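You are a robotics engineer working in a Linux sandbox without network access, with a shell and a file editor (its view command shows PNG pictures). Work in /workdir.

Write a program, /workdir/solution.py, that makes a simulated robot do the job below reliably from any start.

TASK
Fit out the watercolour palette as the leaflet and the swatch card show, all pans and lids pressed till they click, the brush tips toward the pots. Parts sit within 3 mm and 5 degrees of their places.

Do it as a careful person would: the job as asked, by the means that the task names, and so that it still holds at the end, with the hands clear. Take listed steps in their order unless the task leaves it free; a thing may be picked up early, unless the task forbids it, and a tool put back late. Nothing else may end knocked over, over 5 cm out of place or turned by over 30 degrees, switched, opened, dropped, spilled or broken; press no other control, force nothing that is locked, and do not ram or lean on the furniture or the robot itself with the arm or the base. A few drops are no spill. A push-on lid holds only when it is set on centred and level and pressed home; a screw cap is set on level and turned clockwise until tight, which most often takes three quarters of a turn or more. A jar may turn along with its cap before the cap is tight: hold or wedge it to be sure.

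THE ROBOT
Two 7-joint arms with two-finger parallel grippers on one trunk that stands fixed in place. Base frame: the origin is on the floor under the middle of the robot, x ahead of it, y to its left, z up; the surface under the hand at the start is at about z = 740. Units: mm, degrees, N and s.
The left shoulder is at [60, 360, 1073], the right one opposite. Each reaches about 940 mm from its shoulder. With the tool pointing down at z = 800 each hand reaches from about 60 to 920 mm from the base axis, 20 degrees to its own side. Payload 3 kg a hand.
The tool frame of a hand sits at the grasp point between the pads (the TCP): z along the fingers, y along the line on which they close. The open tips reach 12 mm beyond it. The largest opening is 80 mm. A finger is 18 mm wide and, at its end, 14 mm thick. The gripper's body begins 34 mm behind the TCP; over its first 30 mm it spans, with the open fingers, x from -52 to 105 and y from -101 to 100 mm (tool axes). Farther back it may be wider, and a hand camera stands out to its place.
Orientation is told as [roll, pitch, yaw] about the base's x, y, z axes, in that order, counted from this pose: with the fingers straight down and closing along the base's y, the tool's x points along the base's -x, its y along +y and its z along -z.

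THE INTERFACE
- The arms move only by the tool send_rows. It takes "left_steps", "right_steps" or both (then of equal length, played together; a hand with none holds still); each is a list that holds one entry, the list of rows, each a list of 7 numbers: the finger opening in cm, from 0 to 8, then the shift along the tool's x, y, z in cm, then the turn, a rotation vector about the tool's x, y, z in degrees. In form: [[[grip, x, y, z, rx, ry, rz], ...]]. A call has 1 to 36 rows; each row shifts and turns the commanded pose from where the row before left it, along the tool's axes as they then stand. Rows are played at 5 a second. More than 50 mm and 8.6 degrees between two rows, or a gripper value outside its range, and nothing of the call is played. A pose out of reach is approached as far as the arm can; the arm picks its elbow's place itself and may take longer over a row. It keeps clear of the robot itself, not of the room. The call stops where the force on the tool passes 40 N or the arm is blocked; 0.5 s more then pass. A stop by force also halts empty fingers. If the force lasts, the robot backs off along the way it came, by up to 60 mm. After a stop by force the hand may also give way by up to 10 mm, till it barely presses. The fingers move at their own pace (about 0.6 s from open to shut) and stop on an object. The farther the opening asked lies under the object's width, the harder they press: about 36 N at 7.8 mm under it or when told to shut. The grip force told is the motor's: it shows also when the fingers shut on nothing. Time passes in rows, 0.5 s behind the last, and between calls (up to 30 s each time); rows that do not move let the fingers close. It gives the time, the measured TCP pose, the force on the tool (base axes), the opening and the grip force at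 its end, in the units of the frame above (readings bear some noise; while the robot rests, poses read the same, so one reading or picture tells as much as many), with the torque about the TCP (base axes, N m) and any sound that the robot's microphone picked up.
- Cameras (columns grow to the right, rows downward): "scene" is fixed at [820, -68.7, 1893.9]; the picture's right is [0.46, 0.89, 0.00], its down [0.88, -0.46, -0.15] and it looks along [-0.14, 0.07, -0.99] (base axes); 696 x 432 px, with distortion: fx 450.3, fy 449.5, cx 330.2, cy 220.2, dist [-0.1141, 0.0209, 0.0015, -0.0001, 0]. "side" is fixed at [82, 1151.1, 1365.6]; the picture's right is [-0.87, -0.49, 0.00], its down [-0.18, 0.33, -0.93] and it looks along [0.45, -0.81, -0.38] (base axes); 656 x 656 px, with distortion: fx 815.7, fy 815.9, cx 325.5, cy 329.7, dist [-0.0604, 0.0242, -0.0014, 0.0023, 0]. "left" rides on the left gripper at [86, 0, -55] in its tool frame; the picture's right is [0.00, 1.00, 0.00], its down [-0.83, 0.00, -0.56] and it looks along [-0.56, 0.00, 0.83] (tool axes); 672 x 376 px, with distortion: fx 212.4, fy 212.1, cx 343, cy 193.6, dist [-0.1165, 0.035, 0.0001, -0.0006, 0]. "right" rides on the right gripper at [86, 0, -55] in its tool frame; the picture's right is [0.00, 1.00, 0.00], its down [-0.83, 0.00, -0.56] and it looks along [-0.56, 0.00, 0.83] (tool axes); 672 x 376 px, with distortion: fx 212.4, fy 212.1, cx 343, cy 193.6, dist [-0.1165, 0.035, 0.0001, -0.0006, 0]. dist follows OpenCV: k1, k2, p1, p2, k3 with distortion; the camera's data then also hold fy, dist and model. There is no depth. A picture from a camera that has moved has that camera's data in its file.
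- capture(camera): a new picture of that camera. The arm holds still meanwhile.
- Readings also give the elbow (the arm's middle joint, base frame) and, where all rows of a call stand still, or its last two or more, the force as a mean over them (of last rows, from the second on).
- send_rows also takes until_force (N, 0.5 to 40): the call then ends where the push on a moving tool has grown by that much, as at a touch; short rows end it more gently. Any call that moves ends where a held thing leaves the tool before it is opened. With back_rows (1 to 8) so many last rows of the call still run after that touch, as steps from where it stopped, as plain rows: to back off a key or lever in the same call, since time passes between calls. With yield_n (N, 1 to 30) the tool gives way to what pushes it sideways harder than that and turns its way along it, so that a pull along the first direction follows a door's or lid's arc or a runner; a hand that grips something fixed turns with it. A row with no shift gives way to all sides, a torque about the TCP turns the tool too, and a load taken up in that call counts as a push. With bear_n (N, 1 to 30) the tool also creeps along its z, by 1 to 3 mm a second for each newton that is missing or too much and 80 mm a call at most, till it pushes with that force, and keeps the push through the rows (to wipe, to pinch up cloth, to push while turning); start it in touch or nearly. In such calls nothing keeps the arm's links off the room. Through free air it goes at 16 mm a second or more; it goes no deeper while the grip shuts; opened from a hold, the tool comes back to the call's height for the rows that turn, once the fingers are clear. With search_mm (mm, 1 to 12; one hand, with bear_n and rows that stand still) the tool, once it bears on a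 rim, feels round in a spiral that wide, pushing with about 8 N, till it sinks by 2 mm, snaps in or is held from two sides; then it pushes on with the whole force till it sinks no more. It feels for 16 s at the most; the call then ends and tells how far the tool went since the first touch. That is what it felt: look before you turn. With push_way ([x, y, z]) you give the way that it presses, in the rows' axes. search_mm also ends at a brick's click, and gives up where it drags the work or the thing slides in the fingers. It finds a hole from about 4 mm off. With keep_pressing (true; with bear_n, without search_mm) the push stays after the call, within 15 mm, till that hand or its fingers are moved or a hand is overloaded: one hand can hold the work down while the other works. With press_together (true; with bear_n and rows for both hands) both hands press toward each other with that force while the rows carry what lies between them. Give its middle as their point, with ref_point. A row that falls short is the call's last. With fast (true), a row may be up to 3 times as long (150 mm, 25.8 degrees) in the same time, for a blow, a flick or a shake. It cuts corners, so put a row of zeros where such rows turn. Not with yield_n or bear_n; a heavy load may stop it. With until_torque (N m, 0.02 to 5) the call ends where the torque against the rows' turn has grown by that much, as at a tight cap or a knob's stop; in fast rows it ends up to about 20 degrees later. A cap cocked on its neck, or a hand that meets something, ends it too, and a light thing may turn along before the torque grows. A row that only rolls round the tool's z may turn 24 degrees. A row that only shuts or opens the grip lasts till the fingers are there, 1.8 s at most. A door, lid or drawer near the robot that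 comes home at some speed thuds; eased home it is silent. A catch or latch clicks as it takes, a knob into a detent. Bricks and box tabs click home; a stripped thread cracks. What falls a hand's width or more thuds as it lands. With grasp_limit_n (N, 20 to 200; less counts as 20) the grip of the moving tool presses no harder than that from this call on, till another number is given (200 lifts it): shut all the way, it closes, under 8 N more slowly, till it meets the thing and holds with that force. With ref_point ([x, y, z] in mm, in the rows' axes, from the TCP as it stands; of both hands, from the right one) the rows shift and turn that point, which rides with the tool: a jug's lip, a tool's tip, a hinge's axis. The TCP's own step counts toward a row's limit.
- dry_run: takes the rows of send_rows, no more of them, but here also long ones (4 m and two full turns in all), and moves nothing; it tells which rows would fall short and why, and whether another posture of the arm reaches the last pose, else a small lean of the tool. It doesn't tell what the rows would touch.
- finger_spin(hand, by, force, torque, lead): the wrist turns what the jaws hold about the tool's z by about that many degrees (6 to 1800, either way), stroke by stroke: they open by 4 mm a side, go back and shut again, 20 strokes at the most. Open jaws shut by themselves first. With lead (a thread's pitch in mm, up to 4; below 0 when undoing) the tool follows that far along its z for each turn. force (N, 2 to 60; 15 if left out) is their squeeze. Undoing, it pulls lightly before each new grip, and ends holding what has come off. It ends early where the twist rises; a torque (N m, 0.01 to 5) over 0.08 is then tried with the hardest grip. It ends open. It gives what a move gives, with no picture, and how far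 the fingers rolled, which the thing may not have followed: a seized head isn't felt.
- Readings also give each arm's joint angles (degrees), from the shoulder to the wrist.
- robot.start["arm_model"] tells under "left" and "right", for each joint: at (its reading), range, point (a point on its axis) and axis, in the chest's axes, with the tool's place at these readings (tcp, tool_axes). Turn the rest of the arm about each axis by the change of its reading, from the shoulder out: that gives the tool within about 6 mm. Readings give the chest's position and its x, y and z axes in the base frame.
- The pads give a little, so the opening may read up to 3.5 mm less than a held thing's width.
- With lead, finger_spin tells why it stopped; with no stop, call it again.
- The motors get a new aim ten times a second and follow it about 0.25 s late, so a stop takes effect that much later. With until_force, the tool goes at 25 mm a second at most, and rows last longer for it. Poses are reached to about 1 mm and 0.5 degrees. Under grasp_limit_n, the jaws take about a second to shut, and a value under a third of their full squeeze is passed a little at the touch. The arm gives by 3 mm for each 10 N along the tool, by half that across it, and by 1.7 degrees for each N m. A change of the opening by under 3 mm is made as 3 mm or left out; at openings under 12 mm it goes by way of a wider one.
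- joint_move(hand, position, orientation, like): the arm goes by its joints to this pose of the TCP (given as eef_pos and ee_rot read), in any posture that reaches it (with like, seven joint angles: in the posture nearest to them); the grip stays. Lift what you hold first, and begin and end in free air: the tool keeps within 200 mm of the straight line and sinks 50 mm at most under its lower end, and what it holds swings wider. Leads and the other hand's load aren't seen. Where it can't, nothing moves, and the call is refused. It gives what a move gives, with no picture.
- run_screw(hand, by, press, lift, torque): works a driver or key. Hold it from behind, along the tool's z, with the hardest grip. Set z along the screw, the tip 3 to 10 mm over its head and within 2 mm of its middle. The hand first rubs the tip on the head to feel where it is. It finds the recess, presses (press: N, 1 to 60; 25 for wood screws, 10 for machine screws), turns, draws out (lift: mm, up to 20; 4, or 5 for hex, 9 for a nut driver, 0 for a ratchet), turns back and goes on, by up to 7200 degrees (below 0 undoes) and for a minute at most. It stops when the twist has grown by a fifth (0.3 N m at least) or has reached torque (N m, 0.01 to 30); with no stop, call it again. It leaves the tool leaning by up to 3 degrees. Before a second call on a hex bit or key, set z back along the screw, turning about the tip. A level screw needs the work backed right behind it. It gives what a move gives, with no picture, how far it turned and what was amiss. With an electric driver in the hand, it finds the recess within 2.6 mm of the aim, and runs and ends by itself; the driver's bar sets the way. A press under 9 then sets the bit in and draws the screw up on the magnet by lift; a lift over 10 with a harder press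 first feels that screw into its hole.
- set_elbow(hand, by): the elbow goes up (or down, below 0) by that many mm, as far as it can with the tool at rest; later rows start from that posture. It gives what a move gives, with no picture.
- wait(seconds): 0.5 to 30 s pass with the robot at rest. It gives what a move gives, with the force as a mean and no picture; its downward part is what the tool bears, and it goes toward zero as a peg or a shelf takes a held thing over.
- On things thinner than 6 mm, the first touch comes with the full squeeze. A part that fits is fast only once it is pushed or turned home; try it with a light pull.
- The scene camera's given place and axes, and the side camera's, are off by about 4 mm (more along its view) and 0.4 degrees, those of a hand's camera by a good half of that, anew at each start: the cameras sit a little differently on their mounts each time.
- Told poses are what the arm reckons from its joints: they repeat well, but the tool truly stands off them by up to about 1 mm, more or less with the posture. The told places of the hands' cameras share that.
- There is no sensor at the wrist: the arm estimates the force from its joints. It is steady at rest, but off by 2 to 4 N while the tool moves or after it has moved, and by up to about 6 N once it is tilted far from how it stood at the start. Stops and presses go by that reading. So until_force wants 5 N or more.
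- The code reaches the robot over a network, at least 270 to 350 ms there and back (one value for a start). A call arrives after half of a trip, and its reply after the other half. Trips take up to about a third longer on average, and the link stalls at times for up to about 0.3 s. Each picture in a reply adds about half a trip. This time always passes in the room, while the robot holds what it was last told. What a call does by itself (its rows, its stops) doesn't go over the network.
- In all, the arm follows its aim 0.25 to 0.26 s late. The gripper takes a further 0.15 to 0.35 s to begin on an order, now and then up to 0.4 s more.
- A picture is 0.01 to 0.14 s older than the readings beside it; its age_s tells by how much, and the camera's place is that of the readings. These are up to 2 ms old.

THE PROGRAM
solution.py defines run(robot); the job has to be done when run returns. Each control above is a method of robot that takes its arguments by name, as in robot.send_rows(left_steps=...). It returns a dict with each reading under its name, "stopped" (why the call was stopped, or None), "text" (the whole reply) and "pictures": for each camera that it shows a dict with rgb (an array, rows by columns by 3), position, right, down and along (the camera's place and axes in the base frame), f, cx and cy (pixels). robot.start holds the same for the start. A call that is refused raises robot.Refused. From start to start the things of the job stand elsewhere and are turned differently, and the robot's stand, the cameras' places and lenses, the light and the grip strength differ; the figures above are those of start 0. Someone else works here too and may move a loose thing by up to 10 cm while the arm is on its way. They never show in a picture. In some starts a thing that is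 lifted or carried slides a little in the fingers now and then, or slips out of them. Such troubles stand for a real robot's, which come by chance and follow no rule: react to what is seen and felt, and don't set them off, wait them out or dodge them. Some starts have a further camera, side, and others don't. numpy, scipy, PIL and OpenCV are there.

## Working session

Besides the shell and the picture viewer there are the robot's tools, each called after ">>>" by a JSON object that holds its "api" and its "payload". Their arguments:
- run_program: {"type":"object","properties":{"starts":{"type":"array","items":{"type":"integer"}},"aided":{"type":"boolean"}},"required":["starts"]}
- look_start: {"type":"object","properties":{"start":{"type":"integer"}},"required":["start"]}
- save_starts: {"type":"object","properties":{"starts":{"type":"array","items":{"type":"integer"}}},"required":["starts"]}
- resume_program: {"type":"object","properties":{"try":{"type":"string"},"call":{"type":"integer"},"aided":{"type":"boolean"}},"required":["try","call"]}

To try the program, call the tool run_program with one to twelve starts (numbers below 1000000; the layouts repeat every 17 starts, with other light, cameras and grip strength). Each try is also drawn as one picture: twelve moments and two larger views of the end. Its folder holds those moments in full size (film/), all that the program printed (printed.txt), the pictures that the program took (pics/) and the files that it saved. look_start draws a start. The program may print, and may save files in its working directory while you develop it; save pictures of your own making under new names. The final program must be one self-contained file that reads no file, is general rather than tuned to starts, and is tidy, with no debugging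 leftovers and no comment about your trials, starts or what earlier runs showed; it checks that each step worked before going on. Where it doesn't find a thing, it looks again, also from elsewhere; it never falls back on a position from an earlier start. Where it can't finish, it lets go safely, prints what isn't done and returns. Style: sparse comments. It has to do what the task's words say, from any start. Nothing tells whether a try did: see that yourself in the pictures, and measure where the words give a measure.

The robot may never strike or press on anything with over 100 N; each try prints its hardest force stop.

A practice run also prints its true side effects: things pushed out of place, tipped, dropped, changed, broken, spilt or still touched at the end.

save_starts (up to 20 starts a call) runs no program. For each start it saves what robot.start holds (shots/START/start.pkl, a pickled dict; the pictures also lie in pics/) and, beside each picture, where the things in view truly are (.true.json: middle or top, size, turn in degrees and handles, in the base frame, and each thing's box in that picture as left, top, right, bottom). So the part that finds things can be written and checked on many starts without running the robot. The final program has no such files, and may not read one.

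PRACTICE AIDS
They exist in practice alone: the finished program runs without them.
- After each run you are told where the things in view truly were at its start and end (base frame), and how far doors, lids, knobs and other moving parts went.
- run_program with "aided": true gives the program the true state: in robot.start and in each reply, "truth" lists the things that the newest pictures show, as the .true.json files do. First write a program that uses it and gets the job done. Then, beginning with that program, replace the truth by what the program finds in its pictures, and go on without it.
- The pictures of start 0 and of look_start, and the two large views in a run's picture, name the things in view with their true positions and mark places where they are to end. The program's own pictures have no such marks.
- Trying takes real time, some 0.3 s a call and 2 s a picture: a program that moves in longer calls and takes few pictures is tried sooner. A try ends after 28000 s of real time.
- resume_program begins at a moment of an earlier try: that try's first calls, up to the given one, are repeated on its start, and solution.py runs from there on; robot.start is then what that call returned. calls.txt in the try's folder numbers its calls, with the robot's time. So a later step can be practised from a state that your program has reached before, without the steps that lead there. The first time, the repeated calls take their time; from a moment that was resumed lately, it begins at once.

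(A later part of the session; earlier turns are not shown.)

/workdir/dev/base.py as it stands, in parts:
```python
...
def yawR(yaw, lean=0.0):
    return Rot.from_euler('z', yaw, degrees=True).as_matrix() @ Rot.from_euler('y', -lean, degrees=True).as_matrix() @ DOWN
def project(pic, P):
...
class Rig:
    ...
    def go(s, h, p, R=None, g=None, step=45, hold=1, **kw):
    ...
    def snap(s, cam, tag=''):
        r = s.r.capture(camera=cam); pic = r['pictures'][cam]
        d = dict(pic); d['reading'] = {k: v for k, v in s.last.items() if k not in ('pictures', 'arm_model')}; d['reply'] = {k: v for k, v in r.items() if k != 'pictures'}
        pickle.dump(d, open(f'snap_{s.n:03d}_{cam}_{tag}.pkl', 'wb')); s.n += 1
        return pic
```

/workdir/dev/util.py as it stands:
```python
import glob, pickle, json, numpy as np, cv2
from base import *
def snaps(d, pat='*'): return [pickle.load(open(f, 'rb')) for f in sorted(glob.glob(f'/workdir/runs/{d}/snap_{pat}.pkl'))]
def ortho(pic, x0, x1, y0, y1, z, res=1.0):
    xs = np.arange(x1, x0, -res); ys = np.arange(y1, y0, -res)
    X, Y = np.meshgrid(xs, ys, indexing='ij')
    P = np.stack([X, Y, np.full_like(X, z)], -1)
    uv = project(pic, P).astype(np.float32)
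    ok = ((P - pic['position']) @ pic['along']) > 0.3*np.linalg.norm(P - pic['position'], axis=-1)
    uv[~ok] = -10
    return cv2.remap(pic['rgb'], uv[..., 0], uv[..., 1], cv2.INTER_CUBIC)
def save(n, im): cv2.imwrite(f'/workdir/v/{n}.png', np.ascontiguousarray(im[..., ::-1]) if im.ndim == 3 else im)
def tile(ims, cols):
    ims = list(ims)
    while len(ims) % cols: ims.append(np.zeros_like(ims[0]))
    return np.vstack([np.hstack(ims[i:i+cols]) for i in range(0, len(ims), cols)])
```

```bash
cd /workdir
cat > dev/e3.py <<'EOF'
def run(robot):
    log = open('log.txt', 'w'); sys.stdout, old = log, sys.stdout
    g = Rig(robot); h = 'right'
    g.go('left', [400, 520, 950], yawR(0))
    def look(P, yaw, lean, d, tag, off=8):
        R = yawR(yaw, lean); a = np.radians(34-off)
        cam = np.array(P, float) - d*(R @ [-np.sin(a), 0, np.cos(a)])
        g.go(h, cam - R @ [86, 0, -55], R, hold=3); g.snap(h, tag)
    g.go(h, [560, -100, 880], yawR(0))
    for P, yaw, lean, d in [([590, 0, 746], 0, -20, 170), ([590, 0, 746], 90, -20, 170), ([590, 0, 746], -90, -20, 170), ([590, 0, 746], 45, 0, 190),
                            ([625, 70, 746], 0, -10, 100), ([625, 0, 746], 0, -10, 100), ([620, -100, 746], 0, -10, 100), ([620, -100, 746], 70, 0, 100),
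                            ([620, 20, 746], 90, 0, 100), ([530, -20, 750], 90, 0, 105), ([530, 70, 750], 90, 0, 105), ([530, 30, 750], 0, -10, 110)]:
        look(P, yaw, lean, d, 'pal')
    g.go(h, [560, -60, 820], yawR(0), 0, hold=5); g.snap(h, 'f0')
    for w in (10, 20, 30, 40, 60, 80):
        g.go(h, [560, -60, 820], yawR(0), w, hold=5); g.snap(h, f'f{w}')
    def touch(x, y, z0, tag):
        g.go(h, [x, y, 800], yawR(0), 0, hold=2); g.go(h, [x, y, z0], yawR(0), 0, hold=2)
        g.last = robot.send_rows(right_steps=[[[0, 0, 0, 0.1, 0, 0, 0]]*25], until_force=5)
        print('TOUCH', tag, g.last['text'].replace('\n', ' | ')[:1500] if tag == 'table' else '', g.last['right_eef_pos'], g.last['right_contact_force'], g.last['stopped'])
        g.last = robot.wait(seconds=0.6); print('   after', g.last['right_eef_pos'], g.last['right_contact_force'])
        g.go(h, [x, y, 800], yawR(0), 0, hold=0)
    touch(560, -230, 765, 'table'); touch(530, -90, 772, 'plate'); touch(592, 16, 778, 'wall'); touch(577, -331, 777, 'pan')
    g.go(h, [577, -331, 790], yawR(0), 80)
    look([577, -331, 746], 0, 0, 85, 'pan'); look([577, -331, 746], 90, 0, 85, 'pan', 0)
    g.go(h, [577, -331, 850], yawR(0), 80)
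    look([684, -297, 760], 0, 0, 110, 'pot'); look([665, -425, 746], 0, 0, 95, 'lid')
    g.go(h, [650, -200, 900], yawR(0), 80)
    def view(u, v, d):
        P = np.array([815+0.48*v, u, 742+0.877*v]); R = yawR(0, 28)
        g.go(h, P + d*np.array([-0.88, 0, 0.47]) - R @ [86, 0, -55], R, hold=3); g.snap(h, 'leaf')
    view(-160, 65, 125); view(-150, 80, 130); view(-55, 70, 125)
    g.go(h, [600, -200, 900], yawR(0), 80)
    g.go(h, [450, -400, 950], yawR(0), 80)
    h = 'left'
    g.go(h, [700, 200, 900], yawR(0), 80)
    look([735, 200, 758], 0, -10, 115, 'brush'); look([735, 200, 758], 0, 0, 100, 'brush'); look([735, 200, 758], -60, 0, 130, 'brush')
    sys.stdout = old; log.close()
EOF
cat dev/base.py dev/e3.py > solution.py
```

```text
(no output)
```

>>> {"api": "run_program", "payload": {"starts": [0]}}

```text
start 0: the program ran to its end; ended at 145 s after 86 calls; force stops 0; side effects: none; picture: runs/006_start0/film.png
truly, at the start (base frame, mm): watercolour palette middle [590.0, 0.0, 753.0], turned -90.0 degrees; water pot middle [863.0, -423.0, 759.0], turned -87.0 degrees; water pot middle [684.0, -297.0, 759.0], turned -107.0 degrees; watercolour brush middle [757.0, 202.0, 758.0], turned -87.0 degrees; watercolour brush middle [717.0, 200.0, 758.0], turned -87.0 degrees; watercolour pan middle [425.0, -430.0, 746.0], turned 0.0 degrees; watercolour pan middle [450.0, 211.0, 746.0], turned 143.0 degrees; watercolour pan middle [577.0, -331.0, 746.0], turned 92.0 degrees; watercolour pan middle [550.0, 244.0, 746.0], turned -2.0 degrees; watercolour pan middle [693.0, 336.0, 746.0], turned 76.0 degrees; watercolour pan middle [515.0, -189.0, 746.0], turned 40.0 degrees; watercolour pan middle [719.0, 60.0, 746.0], turned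 159.0 degrees; watercolour pan middle [738.0, -172.0, 746.0], turned -7.0 degrees; watercolour pan middle [484.0, -270.0, 746.0], turned -156.0 degrees; watercolour pan middle [411.0, -14.0, 746.0], turned 172.0 degrees; watercolour pan middle [463.0, 105.0, 746.0], turned 172.0 degrees
truly, at the end (base frame, mm): watercolour palette middle [590.0, 0.0, 753.0], turned -90.0 degrees; water pot middle [863.0, -423.0, 759.0], turned -87.0 degrees; water pot middle [684.0, -297.0, 759.0], turned -107.0 degrees; watercolour brush middle [757.0, 202.0, 758.0], turned -87.0 degrees; watercolour brush middle [717.0, 200.0, 758.0], turned -87.0 degrees; watercolour pan middle [425.0, -430.0, 746.0], turned 0.0 degrees; watercolour pan middle [450.0, 211.0, 746.0], turned 143.0 degrees; watercolour pan middle [577.0, -331.0, 746.0], turned 92.0 degrees; watercolour pan middle [550.0, 244.0, 746.0], turned -2.0 degrees; watercolour pan middle [693.0, 336.0, 746.0], turned 76.0 degrees; watercolour pan middle [515.0, -189.0, 746.0], turned 40.0 degrees; watercolour pan middle [719.0, 60.0, 746.0], turned 159.0 degrees; watercolour pan middle [738.0, -172.0, 746.0], turned -7.0 degrees; watercolour pan middle [484.0, -270.0, 746.0], turned -156.0 degrees; watercolour pan middle [411.0, -14.0, 746.0], turned 172.0 degrees; watercolour pan middle [463.0, 105.0, 746.0], turned 172.0 degrees
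```

```bash
cd /workdir && cut -c1-700 runs/006_start0/log.txt | sed 's/ \[\]$//; s/^right go//' | head -70
```

```text
left go [400 520 950] err [-0.1 -0.9  0.7] [ 0.   0.  -0.1] F [0.0, -0.8, 0.2] w 80.0 t 2.5
 [ 560 -100  880] err [-0.2  0.4 -0.3] [0. 0. 0.] F [1.1, 0.2, -2.7] w 80.0 t 4.3
 [634.2   0.  834. ] err [ 0.1 -0.2 -0.1] [-0.1 -0.   0.1] F [0.6, 0.6, -2.6] w 80.0 t 6.4
 [590.   44.2 834. ] err [0.3 0.1 0.2] [ 0.   0.1 -0.1] F [1.7, -1.8, -1.7] w 80.0 t 10.7
 [590.  -44.2 834. ] err [-0.2 -0.2  0. ] [ 0.2 -0.2  0. ] F [-1.0, -0.6, -2.8] w 80.0 t 17.1
 [591.9   1.9 861.8] err [-0.2  0.3  0.3] [-0.1  0.1  0.1] F [0.2, -0.4, -1.4] w 80.0 t 22.4
 [672.6  70.  773. ] err [ 1.1 -0.3 -0.2] [ 0.  -0.2  0. ] F [-0.1, 1.0, -2.2] w 80.0 t 25.6
 [672.6   0.  773. ] err [-1.2  0.2  0.5] [ 0.  -0.2  0. ] F [1.2, -0.1, -2.1] w 80.0 t 27.9
 [ 667.6 -100.   773. ] err [0.1 0.2 0.2] [-0.1  0.3  0. ] F [0.7, -0.7, -1.6] w 80.0 t 30.4
 [634.4 -60.4 780.9] err [ 0.4 -0.  -0.9] [ 0.1 -0.4 -0.2] F [0.6, 0.5, -2.1] w 80.0 t 34.0
 [620.   62.2 780.9] err [ 0.1 -0.1  0.4] [-0.1  0.4  0.1] F [1.5, 0.9, -3.2] w 80.0 t 36.5
 [530.   20.  789.4] err [-0.5 -0.2  0.1] [0.  0.1 0. ] F [1.3, -0.7, -2.0] w 80.0 t 39.0
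 [530.  110.  789.4] err [-0.4  0.1  0. ] [ 0.1 -0.3 -0.1] F [0.4, -1.4, -2.7] w 80.0 t 41.5
 [574.8  30.  786.6] err [ 0.6  0.4 -0.2] [0.1 0.  0.2] F [-0.8, -0.2, -1.4] w 80.0 t 45.8
 [560 -60 820] err [ 0.  -0.2  0.4] [-0.3  0.1 -0.2] F [-0.6, 0.9, -3.2] w 0.0 t 48.7
 [560 -60 820] err [-0.1 -0.3  0.4] [ 0.2 -0.1  0.3] F [1.8, 1.2, -3.5] w 10.0 t 51.2
 [560 -60 820] err [ 0.2  0.2 -1. ] [-0.3  0.1 -0.2] F [1.3, -0.9, -4.0] w 19.9 t 53.7
 [560 -60 820] err [0.1 0.2 0.3] [ 0.1 -0.1 -0.2] F [1.1, 0.6, -1.4] w 30.0 t 56.2
 [560 -60 820] err [0.1 0.2 0.3] [ 0.1 -0.1  0.3] F [1.2, 0.4, -2.2] w 40.0 t 58.7
 [560 -60 820] err [-0.2  0.   0.2] [0.  0.3 0. ] F [-0.5, 0.9, -2.5] w 60.0 t 61.1
 [560 -60 820] err [-0.2  0.   0.2] [0.  0.3 0. ] F [-0.6, 0.9, -2.3] w 80.0 t 63.6
 [ 560 -230  800] err [ 0.5 -0.2 -0.3] [ 0.1 -0.3  0. ] F [0.8, -1.6, 0.9] w 0.0 t 66.2
 [ 560 -230  765] err [-0.3 -0.2  0. ] [ 0.   0.  -0.1] F [1.8, -0.1, -1.2] w 0.0 t 67.5
TOUCH table clock: 71.4 | left_eef_pos: [399.7, 519.7, 950.6] | left_ee_rot: [0.0, 0.0, -0.1] | left_contact_force: [-1.0, -1.7, -0.1] | left_wrist_torque: [0.32, -0.23, -0.02] | left_width: 80.0 | left_finger_force: 0.0 | left_joint angles: [-10.1, -19.3, -16.2, 158.5, -8.2, 40.4, -19.3] | left_elbow: [27.1, 377.1, 1397.0] | right_eef_pos: [560.1, -230.0, 752.9] | right_ee_rot: [0.0, 0.0, -0.1] | right_contact_force: [1.0, -0.7, -0.4] | right_wrist_torque: [-0.05, 0.24, -0.09] | right_width: 0.0 | right_finger_force: 28.0 | right_joint angles: [13.1, 31.1, 1.2, 131.3, -2.0, 17.6, 16.0] | right_elbow: [287.0, -305.1, 1300.9] | right joints allow a turn about the tool's z of: [150.0, -270.0] 
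   after [560.2, -230.0, 752.9] [1.3, -0.6, -0.5]
 [ 560 -230  800] err [-0.8  0.  -0.4] [ 0.   0.  -0.1] F [0.6, 0.6, -2.7] w 0.0 t 74.1
 [530 -90 800] err [-0.2  0.1  0.3] [ 0.   0.  -0.1] F [0.9, 0.0, -2.4] w 0.0 t 76.1
 [530 -90 772] err [ 0.2 -0.8 -0.1] [ 0.   0.  -0.1] F [2.9, 0.6, -1.9] w 0.0 t 77.5
TOUCH plate  [530.5, -90.4, 767.3] [-1.9, -0.8, -1.5] stopped in row 7 (right hand): the force on the tool changed by as much as was asked; the commanded pose now lies on the row's line, as far along as the tool got
   after [530.4, -90.4, 767.3] [-2.0, -1.2, -1.5]
 [530 -90 800] err [-0.7  0.2  0.3] [0.1 0.  0.4] F [0.2, 1.6, -1.9] w 0.0 t 82.2
 [592  16 800] err [ 0.9  0.  -0.6] [-0.2  0.  -0.1] F [0.0, -2.0, -1.0] w 0.0 t 84.1
 [592  16 778] err [-0.4  0.1 -0.1] [-0.2 -0.1 -0.1] F [1.5, 0.2, -1.7] w 0.0 t 85.5
TOUCH wall  [591.8, 16.4, 768.3] [0.3, -0.3, -1.9] stopped in row 12 (right hand): the force on the tool changed by as much as was asked; the commanded pose now lies on the row's line, as far along as the tool got
   after [591.8, 16.4, 768.3] [0.6, -0.4, -2.0]
 [592  16 800] err [ 0.1 -0.5 -0.2] [ 0.2 -0.2 -0.1] F [1.2, 0.1, -2.3] w 0.0 t 91.2
 [ 577 -331  800] err [ 1.5 -0.4 -0.1] [0.1 0.2 0.1] F [0.3, -0.3, -1.5] w 0.0 t 94.0
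 [ 577 -331  777] err [-0.2  0.2 -0.6] [0.1 0.2 0.1] F [2.2, -1.0, -2.3] w 0.0 t 95.4
TOUCH pan  [577.6, -330.8, 765.0] [0.4, -0.3, -2.4] stopped in row 15 (right hand): the force on the tool changed by as much as was asked; the commanded pose now lies on the row's line, as far along as the tool got
   after [577.6, -330.8, 765.0] [0.6, 0.0, -2.4]
 [ 577 -331  800] err [-0.6  0.1 -0.1] [-0.2 -0.2  0.1] F [-0.2, 0.7, -1.2] w 0.0 t 101.7
 [ 577 -331  790] err [-0.4  0.2 -0.4] [-0.1 -0.   0.1] F [-0.1, 0.3, -3.1] w 79.6 t 103.4
 [ 625.7 -331.   767.4] err [ 0.4 -0.1  0.4] [ 0.3 -0.  -0.3] F [0.8, -1.7, -2.1] w 79.6 t 105.2
 [ 577.  -292.5  761.5] err [-0.3  0.   0. ] [-0.1  0.2 -0. ] F [0.9, -1.0, -1.3] w 79.6 t 109.5
 [ 577 -331  850] err [-0.1 -0.3  0.7] [ 0.2 -0.2  0. ] F [1.1, 0.2, -3.2] w 79.6 t 113.4
 [ 721.8 -297.   803.9] err [-0.3  0.2 -0.5] [-0.2 -0.1  0.1] F [0.7, -0.3, -0.8] w 79.6 t 115.7
 [ 709.4 -425.   776.4] err [ 0.1 -0.1 -0.2] [0.  0.  0.1] F [-0.1, -2.5, -1.2] w 79.6 t 118.1
 [ 650 -200  900] err [ 0.9  0.2 -0.1] [0.  0.  0.1] F [1.4, -1.3, -1.7] w 79.6 t 121.0
 [ 838.  -160.   849.6] err [-0.4 -1.  -0.8] [-0.1  0.4 -0.2] F [-0.2, -0.7, -3.3] w 79.6 t 123.4
 [ 840.8 -150.   865.1] err [ 0.2 -0.2  0.7] [ 0.1 -0.2 -0.4] F [0.9, -1.5, -1.8] w 79.6 t 125.5
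 [840.4 -55.  854. ] err [-1.2  0.1 -0.2] [ 0.2 -0.2  0.2] F [0.8, -0.1, -2.7] w 79.6 t 128.0
 [ 600 -200  900] err [ 1.3 -1.1  0.9] [-0.3  0.1  0.1] F [0.4, 0.6, -2.2] w 79.6 t 130.8
 [ 450 -400  950] err [0.1 0.5 0.1] [0.1 0.2 0.3] F [0.9, 0.1, -0.4] w 79.6 t 133.1
left go [700 200 900] err [-0.4 -0.2 -0.9] [ 0.1  0.1 -0.1] F [0.5, -1.3, 0.0] w 80.0 t 136.1
left go [778.4 200.  799.4] err [0.7 0.6 0.5] [ 0.  -0.4  0.3] F [-0.5, -1.4, -0.1] w 80.0 t 138.1
left go [777.2 200.  792.9] err [-0.2 -0.1  0.2] [ 0.   0.3 -0.2] F [1.1, -0.6, 0.5] w 80.0 t 140.4
left go [749.5 174.9 819.8] err [ 0.5  0.2 -0.1] [0.2 0.1 0.1] F [0.5, -0.7, -0.6] w 80.0 t 143.9
```

```bash
cd /workdir/dev && python3 -c "
from util import *
s=snaps('006_start0')
def L(i,f=1): return cv2.resize(s[i]['rgb'][::-1,::-1],None,fx=f,fy=f,interpolation=cv2.INTER_CUBIC)
save('a',np.vstack([L(5,2)[150:],L(9,2)[150:]]))
print(len(s))
"
```

```text
29
```

View /workdir/v/a.png

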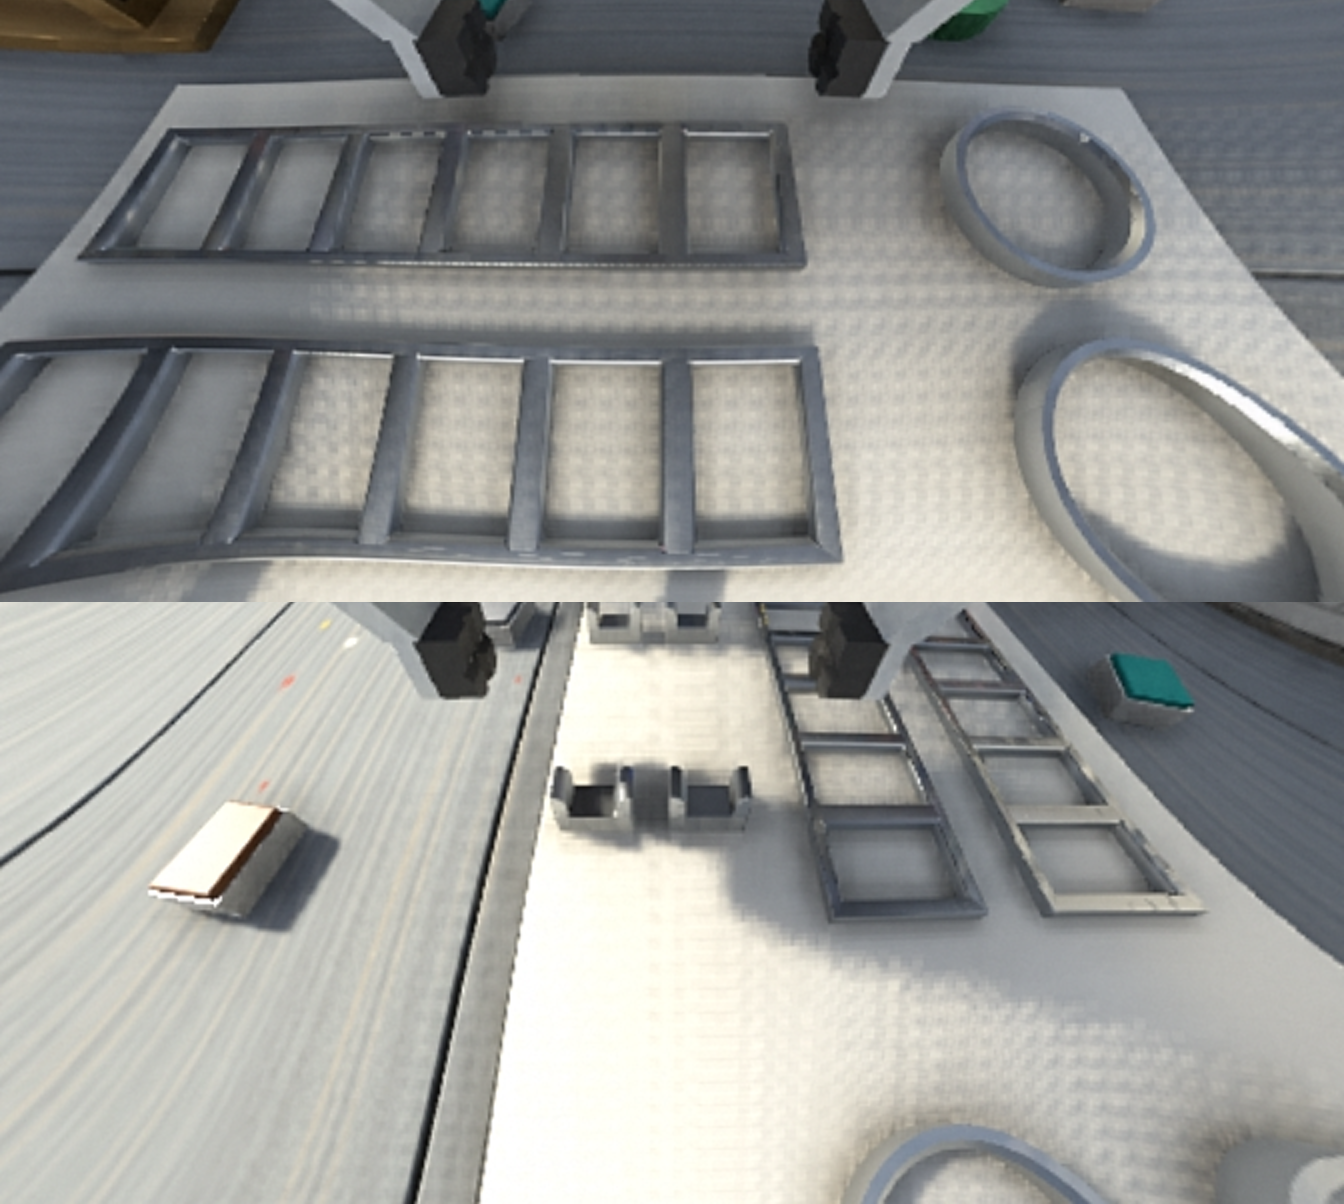

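```bash
cd /workdir/dev && python3 -c "
from util import *
s=snaps('006_start0')
# plane sweep per region: agreement of gradient images among views
def G(p,box,z):
    o=ortho(p,*box,z,0.5).astype(np.float32).mean(2); o=np.log(o+20)
    return cv2.GaussianBlur(o,(0,0),1)-cv2.GaussianBlur(o,(0,0),5)
for name,box,vs in [('grid',(575,620,-30,60),(0,1,2)),('grid2',(630,675,-30,60),(0,2,4,5)),('ring',(565,625,-135,-75),(0,1,6)),('corner',(485,520,-160,-120),(0,1)),('edge',(490,505,-120,-60),(0,1,2))]:
    r=[]
    for z in np.arange(742,766,1.0):
        g=[G(s[i],box,z) for i in vs]; g=[x/np.linalg.norm(x) for x in g]
        r.append(np.linalg.norm(np.mean(g,0))**2)
    print(name,np.arange(742,766)[np.argmax(r)],np.round(r,2))
o=ortho(s[0],490,690,-155,155,754,0.25)
for y in range(-150,151,10): cv2.line(o,(int((155-y)*4),0),(int((155-y)*4),12 if y%50 else 30),(255,0,0))
for x in range(490,691,10): cv2.line(o,(0,int((690-x)*4)),(12 if x%50 else 30,int((690-x)*4)),(255,0,0))
save('a',o)
"
```

```text
grid 749 [0.49 0.5  0.52 0.53 0.54 0.54 0.55 0.55 0.54 0.54 0.53 0.52 0.5  0.49
 0.49 0.48 0.47 0.47 0.47 0.47 0.47 0.46 0.46 0.45]
grid2 747 [0.34 0.37 0.39 0.41 0.43 0.44 0.43 0.42 0.41 0.39 0.38 0.39 0.39 0.37
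 0.34 0.32 0.34 0.36 0.34 0.3  0.28 0.28 0.27 0.25]
ring 758 [0.33 0.34 0.35 0.36 0.37 0.37 0.38 0.38 0.38 0.39 0.41 0.43 0.45 0.47
 0.49 0.51 0.51 0.49 0.47 0.45 0.42 0.4  0.38 0.36]
corner 745 [0.5  0.5  0.5  0.52 0.51 0.5  0.49 0.49 0.49 0.49 0.5  0.5  0.5  0.5
 0.5  0.5  0.5  0.5  0.5  0.5  0.5  0.5  0.5  0.51]
edge 761 [0.27 0.26 0.26 0.27 0.32 0.34 0.34 0.33 0.33 0.32 0.33 0.32 0.31 0.34
 0.35 0.35 0.4  0.46 0.48 0.48 0.46 0.45 0.44 0.42]
```

View /workdir/v/a.png

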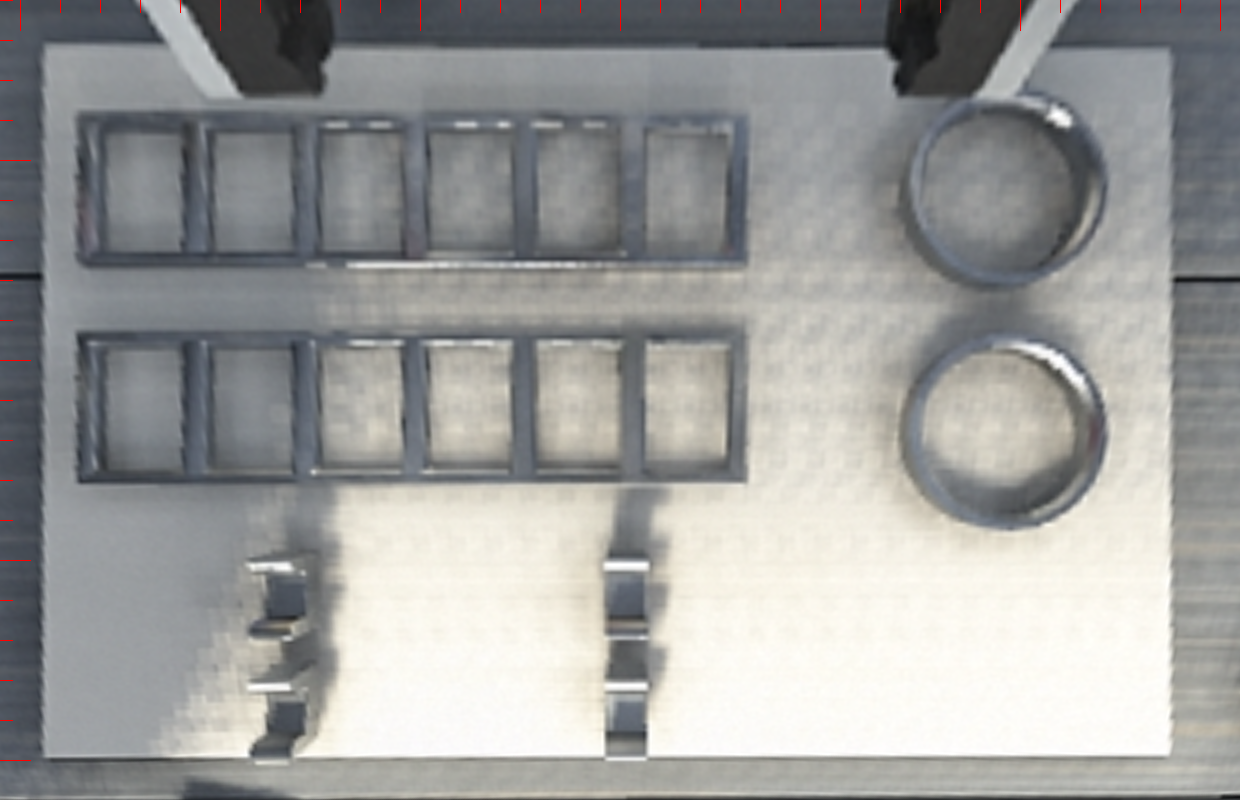

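```bash
cd /workdir/dev && cat > geo.py <<'EOF'
from util import *
from scipy.optimize import least_squares
from scipy.ndimage import map_coordinates, gaussian_filter
def adj(pic, c):
    A = np.array([pic['right'], pic['down'], pic['along']]).T
    U,_,Vt = np.linalg.svd(A); A = U@Vt
    q = dict(pic); B = A @ Rot.from_rotvec(np.radians(c[3:6])).as_matrix()
    q['position'] = pic['position'] + A @ c[:3]; q['right'], q['down'], q['along'] = B.T
    return q
def seg(a, b, n, m=0.1):
    a = np.array(a, float); b = np.array(b, float); t = np.linspace(m, 1-m, n)[:, None]
    return a + (b-a)*t, np.tile((b-a)/np.linalg.norm(b-a), (n, 1))
def rect(u, v, w, l, z, n1, n2):
    c = [(u-w/2, v-l/2, z), (u+w/2, v-l/2, z), (u+w/2, v+l/2, z), (u-w/2, v+l/2, z)]
    return [seg(c[i], c[(i+1) % 4], (n1, n2)[i % 2]) for i in range(4)]
def circ(u, v, r, z, n):
    a = np.arange(n)*2*np.pi/n
    return np.c_[u+r*np.cos(a), v+r*np.sin(a), 0*a+z], np.c_[-np.sin(a), np.cos(a), 0*a]
def fingermask(pic, uv):
    u, v = uv.T
    bad = (u < 4) | (u > 667) | (v < 4) | (v > 340)
    bad |= (v > 245) & (np.abs(np.abs(u-343)-110-(v-250)*0.5) < 55+(v-250)*0.3)
    return ~bad
def measure(pic, P, T, R, sign=None):
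    if 'g' not in pic: pic['g'] = gaussian_filter(pic['rgb'].astype(float).mean(2), 0.6)
    uv = project(pic, P); d = project(pic, P+T*0.1)-uv; d /= np.linalg.norm(d, axis=1)[:, None]
    n = np.c_[d[:, 1], -d[:, 0]]
    s = np.arange(-R, R+0.01, 0.1)
    pr = 0
    for k in (-1.5, 0, 1.5):
        q = uv[:, None]+n[:, None]*s[None, :, None]+k*d[:, None]
        pr = pr + map_coordinates(pic['g'], [q[..., 1], q[..., 0]], order=3, mode='nearest')/3
    gr = np.gradient(pr, 0.1, axis=1)
    gr = np.abs(gr) if sign is None else np.where(sign[:, None] == 0, np.abs(gr), gr*sign[:, None])
    i = np.argmax(gr*np.exp(-0.5*(s/R)**2), 1)
    ok = (i > 0) & (i < len(s)-1) & (gr[np.arange(len(i)), i] > 4) & fingermask(pic, uv) & ((P-pic['position'])@pic['along'] > 0.45*np.linalg.norm(P-pic['position'], axis=1))
    return uv+n*s[i][:, None], n, ok
def solve(pics, model, x0, free, radii, prior={}):
    x = dict(x0)
    for R in radii:
        obs = []
        for p in pics:
            q = adj(p, np.array([x[f'c{i}'] for i in range(6)])); P, T, S, vis = model(x, q)
            m, n, ok = measure(q, P, T, R, S); p['g'] = q['g']; obs.append((m, n, ok & vis))
        def res(v):
            y = dict(x); y.update(zip(free, v)); out = []
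            for p, (m, n, ok) in zip(pics, obs):
                q = adj(p, np.array([y[f'c{i}'] for i in range(6)]))
                out.append((((project(q, model(y, q)[0])-m)*n).sum(1))[ok])
            out.append([(y[k]-m)/s*0.3 for k, (m, s) in prior.items()])
            return np.concatenate(out)
        r = least_squares(res, [x[k] for k in free], loss='cauchy', f_scale=max(0.3, R/6))
        x.update(zip(free, r.x))
    print('rms', np.median(np.abs(r.fun))*1.48, len(r.fun)); print({k: round(float(x[k]), 2) for k in free})
    return x
def place(x, parts, q):
    P = np.vstack([p[0] for p in parts]); T = np.vstack([p[1] for p in parts])
    R = Rot.from_euler('z', x['yaw'], degrees=True).as_matrix()
    P = P@R.T+[x['x'], x['y'], 740]; T = T@R.T
    S = np.concatenate([np.full(len(p[0]), p[2]) for p in parts]); V = np.concatenate([np.full(len(p[0]), p[3]) for p in parts])
    face = np.einsum('ij,ij->i', np.cross(T, [0, 0, 1]), q['position']-P)
    return P, T, S, (V == 0) | (V*face > 5)
def draw(pic, x, model, f=2):
    q = adj(pic, np.array([x[f'c{i}'] for i in range(6)])); P, T, S, vis = model(x, q)
    im = cv2.resize(pic['rgb'], None, fx=f, fy=f, interpolation=cv2.INTER_CUBIC)
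    for u, v in project(q, P[vis]):
        if abs(u) < 2000 and abs(v) < 2000: cv2.circle(im, (int(((u+.5)*f-.5)*16), int(((v+.5)*f-.5)*16)), 16, (255, 0, 0), -1, cv2.LINE_AA, 4)
    return im[::-1, ::-1]
EOF
cat > g1.py <<'EOF'
from geo import *
s=snaps('006_start0'); pics=s[:12]
def model(x,q):
    parts=[(*e,0,0) for e in rect(0,0,x['L'],x['W'],x['zp'],30,20)]
    for v in (x['v1'],x['v2']):
        parts+=[(*e,0,-1) for e in rect(x['u0'],v,x['gl'],x['gw'],x['zw'],30,8)]
        for k in range(6):
            parts+=[(*e,0,-1) for e in rect(x['u0']+(k-2.5)*x['pitch'],v,x['w'],x['l'],x['zp'],4,5)]
            parts+=[(*e,0,1) for e in rect(x['u0']+(k-2.5)*x['pitch'],v,x['w2'],x['l2'],x['zs'],4,5)]
    for v in (x['rv1'],x['rv2']):
        parts+=[(*circ(x['ru'],v,x['ro'],x['zr'],40),0,-1)]
    return place(x,parts,q)
x=dict(x=590,y=0,yaw=-90,L=290,W=184,zp=8,v1=54,v2=-2,u0=-50,gl=168,gw=38,zw=12,pitch=27.2,w=21,l=31,w2=21,l2=31,zs=10,rv1=54,rv2=-6,ru=100,ro=25,zr=17,**{f'c{i}':0 for i in range(6)})
C=[f'c{i}' for i in range(6)]
def m0(x,q): return place(x,[(*e,0,0) for e in rect(0,0,x['L'],x['W'],x['zp'],30,20)],q)
x=solve(pics,m0,x,C+['x','y','yaw','zp'],[9,6,4,2,1.5],{'c0':(0,2),'c1':(0,2),'c2':(0,2)})
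x=solve(pics,model,x,['v1','v2','u0','rv1','rv2','ru'],[6,4,3])
x=solve(pics,model,x,[k for k in x if k not in('L','W')],[3,2,2,1.5,1.5],{'c0':(0,2),'c1':(0,2),'c2':(0,2)})
pickle.dump(x,open('x0.pkl','wb'))
save('a',np.vstack([draw(pics[5],x,model)[150:],draw(pics[7],x,model)[150:]]))
EOF
time python3 g1.py
```

```text
rms 0.5447759626171838 563
{'c0': -0.72, 'c1': -1.15, 'c2': -1.09, 'c3': -0.28, 'c4': -0.21, 'c5': 0.37, 'x': 590.31, 'y': 2.26, 'yaw': -90.4, 'zp': 9.79}
rms 1.3836469420635487 3337
{'v1': 54.24, 'v2': -2.28, 'u0': -49.97, 'rv1': 50.56, 'rv2': -9.14, 'ru': 97.66}
rms 0.5542303153572092 3294
{'x': 591.03, 'y': 2.03, 'yaw': -90.02, 'zp': 13.17, 'v1': 53.35, 'v2': -2.5, 'u0': -48.91, 'gl': 169.17, 'gw': 37.32, 'zw': 15.79, 'pitch': 27.62, 'w': 20.77, 'l': 31.06, 'w2': 21.17, 'l2': 34.48, 'zs': 15.94, 'rv1': 49.45, 'rv2': -9.96, 'ru': 97.72, 'ro': 24.45, 'zr': 20.97, 'c0': -1.27, 'c1': 1.0, 'c2': -3.52, 'c3': -0.05, 'c4': -0.03, 'c5': 0.02}
real	2m2.628s
user	2m4.358s
sys	0m0.398s
```

View /workdir/v/a.png

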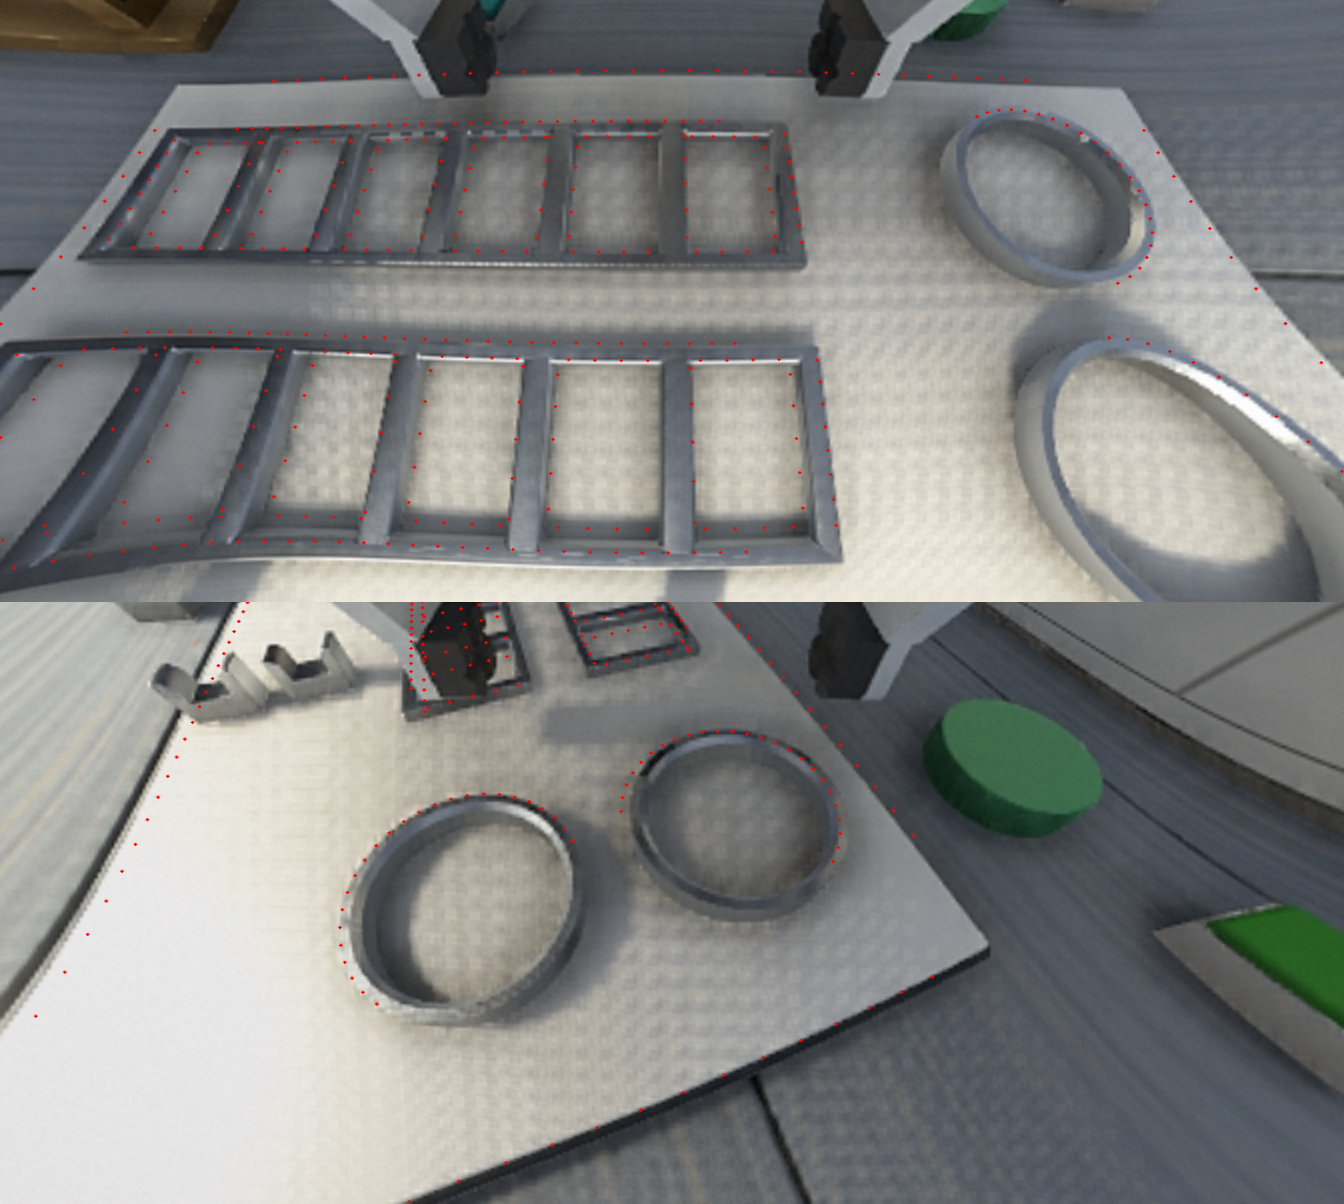

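```bash
cd /workdir/dev && python3 - <<'EOF'
import re
t=open('geo.py').read()
t=t.replace("pr = pr + map_coordinates(pic['g'], [q[..., 1], q[..., 0]], order=3, mode='nearest')/3","pr = pr + map_coordinates(pic['g'], [q[..., 1], q[..., 0]], order=3, mode='nearest', prefilter=False)/3")
t=t.replace("gaussian_filter(pic['rgb'].astype(float).mean(2), 0.6)","pic['rgb'].astype(float).mean(2)")
t=t.replace("r = least_squares(res, [x[k] for k in free], loss='cauchy', f_scale=max(0.3, R/6))","r = least_squares(res, [x[k] for k in free], loss='cauchy', f_scale=max(0.3, R/4), max_nfev=6, x_scale='jac')")
t=t.replace("print('rms', np","solve.obs = obs; print('rms', np")
open('geo.py','w').write(t)
EOF
cat > g1.py <<'EOF'
from geo import *
s=snaps('006_start0'); pics=s[:12]
x=dict(x=590,y=0,yaw=-90,L=290,W=184,zp=8,**{f'c{i}':0 for i in range(6)})
C=[f'c{i}' for i in range(6)]
def m0(x,q): return place(x,[(*e,1,0) for e in rect(0,0,x['L'],x['W'],x['zp'],30,20)],q)
x=solve(pics,m0,x,C+['x','y','yaw','zp','L','W'],[12,9,6,4,3,2],{'c0':(0,2),'c1':(0,2),'c2':(0,2)})
for p,(m,n,ok) in zip(pics,solve.obs):
    q=adj(p,np.array([x[c] for c in C])); r=((project(q,m0(x,q)[0])-m)*n).sum(1)
    print([ (int(ok[a:b].sum()), round(float(np.median(r[a:b][ok[a:b]])),1)) if ok[a:b].any() else None for a,b in ((0,30),(30,50),(50,80),(80,100))])
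pickle.dump(x,open('x0.pkl','wb'))
EOF
time python3 g1.py
```

```text
rms 0.2981090907730677 626
{'c0': -0.6, 'c1': -0.43, 'c2': 1.99, 'c3': -0.03, 'c4': -0.26, 'c5': -0.11, 'x': 589.89, 'y': 1.55, 'yaw': -90.01, 'zp': 10.19, 'L': 285.04, 'W': 179.66}
[(29, -0.3), (20, 0.2), (13, -0.4), (19, -0.1)]
[(22, -0.4), None, (23, 0.2), (17, -0.1)]
[(21, -0.2), (18, -0.7), (23, -0.2), None]
[(24, -0.0), (12, -0.0), (30, 0.1), (14, -0.2)]
[None, None, (19, -0.3), (13, -0.0)]
[None, (8, -0.2), (12, -0.2), (7, 0.2)]
[None, (14, 0.3), (17, -0.4), None]
[(18, 1.4), (13, 0.1), (22, 0.2), None]
[(13, 0.1), None, (14, 0.0), (13, 0.5)]
[(26, 0.2), None, (15, 0.3), (11, 0.1)]
[(14, 0.4), None, (9, 0.3), (8, 0.0)]
[(30, -0.1), (17, -0.3), (15, 0.0), (10, -0.1)]
real	0m2.389s
user	0m2.061s
sys	0m0.172s
```

```bash
cd /workdir/dev && cat > g2.py <<'EOF'
from geo import *
s=snaps('006_start0'); pics=s[:12]
x=pickle.load(open('x0.pkl','rb'))
C=[f'c{i}' for i in range(6)]
def model(x,q):
    parts=[(*e,1,0) for e in rect(0,0,x['L'],x['W'],x['zp'],30,20)]
    for v in (x['v1'],x['v2']):
        parts+=[(*e,-1,-1) for e in rect(x['u0'],v,x['gl'],x['gw'],x['zw'],30,8)]
        parts+=[(*e,-1,1) for e in rect(x['u0'],v,x['gl2'],x['gw2'],x['zp'],30,8)]
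        for k in range(6):
            parts+=[(*e,1,-1) for e in rect(x['u0']+(k-2.5)*x['pitch'],v,x['w'],x['l'],x['zp'],4,5)]
            parts+=[(*e,1,1) for e in rect(x['u0']+(k-2.5)*x['pitch'],v,x['w2'],x['l2'],x['zs'],4,5)]
    for v in (x['rv1'],x['rv2']):
        parts+=[(*circ(x['ru'],v,x['ro'],x['zr'],40),-1,-1)]
    return place(x,parts,q)
x.update(v1=54,v2=-2,u0=-50,gl=168,gw=37,gl2=168,gw2=37,zw=14,pitch=27.4,w=21,l=31,w2=21,l2=31,zs=12,rv1=53,rv2=-7,ru=98,ro=24.5,zr=19)
x=solve(pics,model,x,['v1','v2','u0','rv1','rv2','ru','pitch'],[6,4,3])
x=solve(pics,model,x,[k for k in x if k not in C+['x','y','yaw','L','W','zp']],[4,3,2])
x=solve(pics,model,x,[k for k in x],[2,2,1.5,1.5],{'c0':(0,2),'c1':(0,2),'c2':(0,2)})
pickle.dump(x,open('x1.pkl','wb'))
save('a',np.vstack([draw(pics[5],x,model)[200:],draw(pics[8],x,model)[200:]]))
EOF
time python3 g2.py
```

```text
rms 0.8879999999999703 3752
{'v1': 52.44, 'v2': -1.48, 'u0': -48.87, 'rv1': 48.62, 'rv2': -6.39, 'ru': 96.15, 'pitch': 27.21}
rms 0.5134063909517379 3761
{'v1': 52.28, 'v2': -1.45, 'u0': -48.5, 'gl': 165.26, 'gw': 37.49, 'gl2': 164.79, 'gw2': 37.3, 'zw': 13.9, 'pitch': 27.04, 'w': 20.8, 'l': 31.63, 'w2': 20.97, 'l2': 31.29, 'zs': 13.64, 'rv1': 49.93, 'rv2': -7.62, 'ru': 96.96, 'ro': 23.95, 'zr': 17.26}
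rms 0.37857005220329737 3669
{'x': 589.88, 'y': 1.43, 'yaw': -89.99, 'L': 284.9, 'W': 179.46, 'zp': 12.06, 'c0': -0.63, 'c1': 0.23, 'c2': 0.44, 'c3': -0.07, 'c4': -0.25, 'c5': -0.14, 'v1': 52.54, 'v2': -1.49, 'u0': -48.52, 'gl': 165.33, 'gw': 37.33, 'gl2': 165.09, 'gw2': 38.07, 'zw': 15.61, 'pitch': 27.06, 'w': 20.65, 'l': 29.9, 'w2': 21.0, 'l2': 31.62, 'zs': 15.35, 'rv1': 50.17, 'rv2': -7.6, 'ru': 96.97, 'ro': 23.89, 'zr': 18.96}
real	0m51.654s
user	0m51.875s
sys	0m0.208s
```

View /workdir/v/a.png

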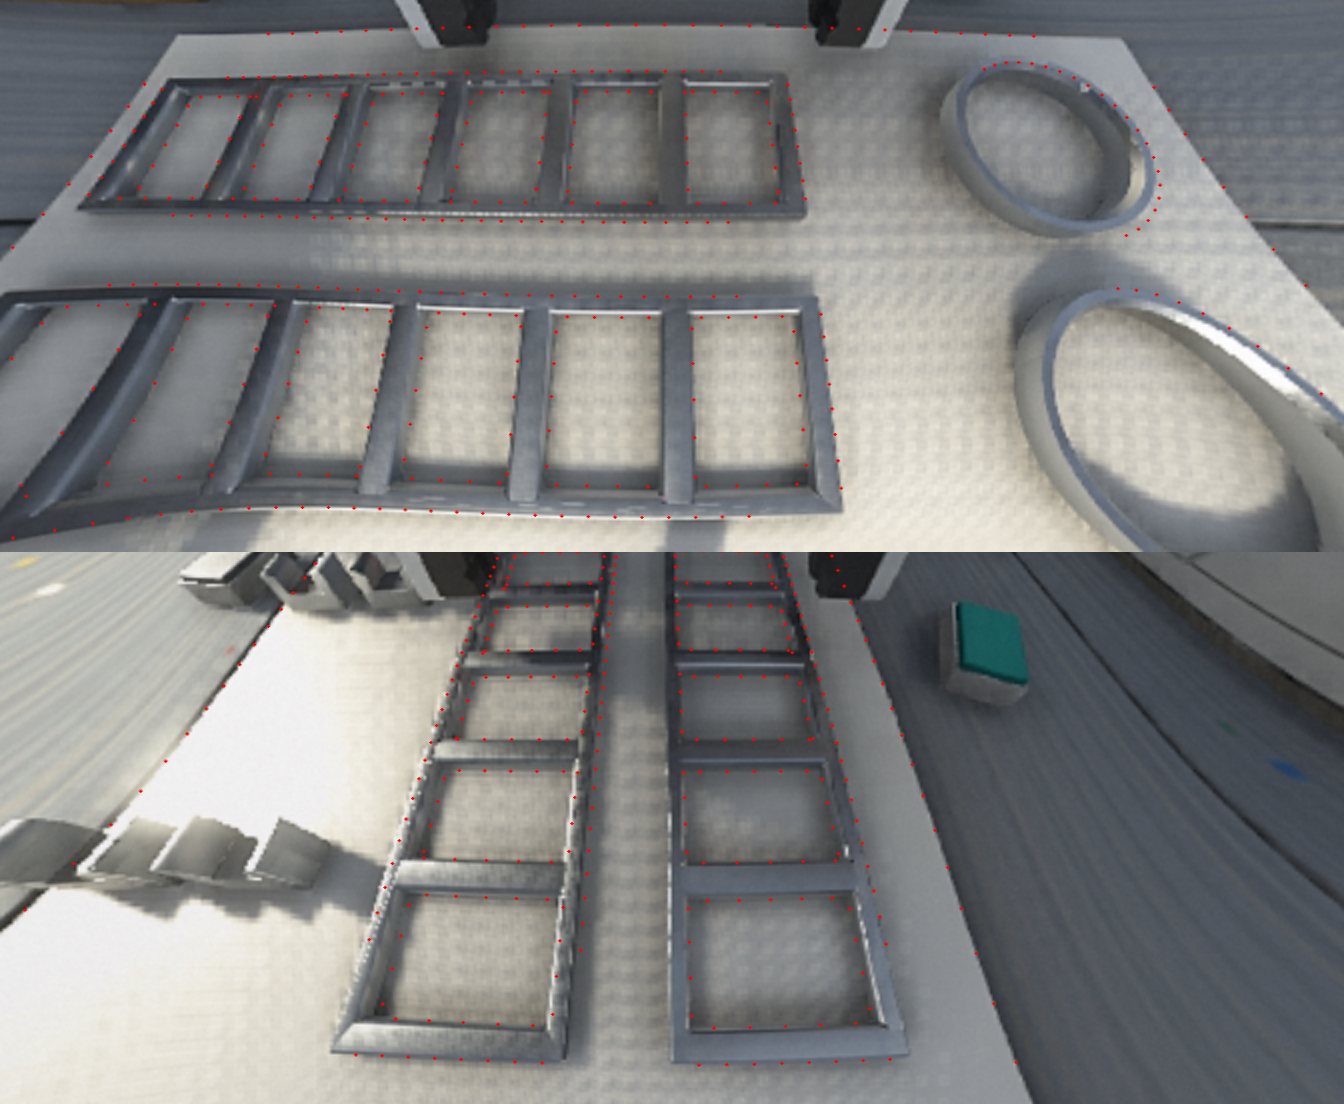

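```bash
cd /workdir/dev
python3 -c "
from util import *
s=snaps('006_start0')
def C(i,u0,u1,v0,v1,f): return cv2.resize(s[i]['rgb'][::-1,::-1][v0:v1,u0:u1],None,fx=f,fy=f,interpolation=cv2.INTER_CUBIC)
r1=np.hstack([C(19,274,386,110,222,4),C(20,274,386,130,242,4),C(12,274,386,40,152,4)])
r2=np.hstack([C(21,246,414,70,238,8/3),C(22,246,414,90,258,8/3),C(9,270,382,100,212,4)])
save('a',np.vstack([r1,r2,C(27,112,560,100,210,3)]))
"
```

```text
(no output)
```

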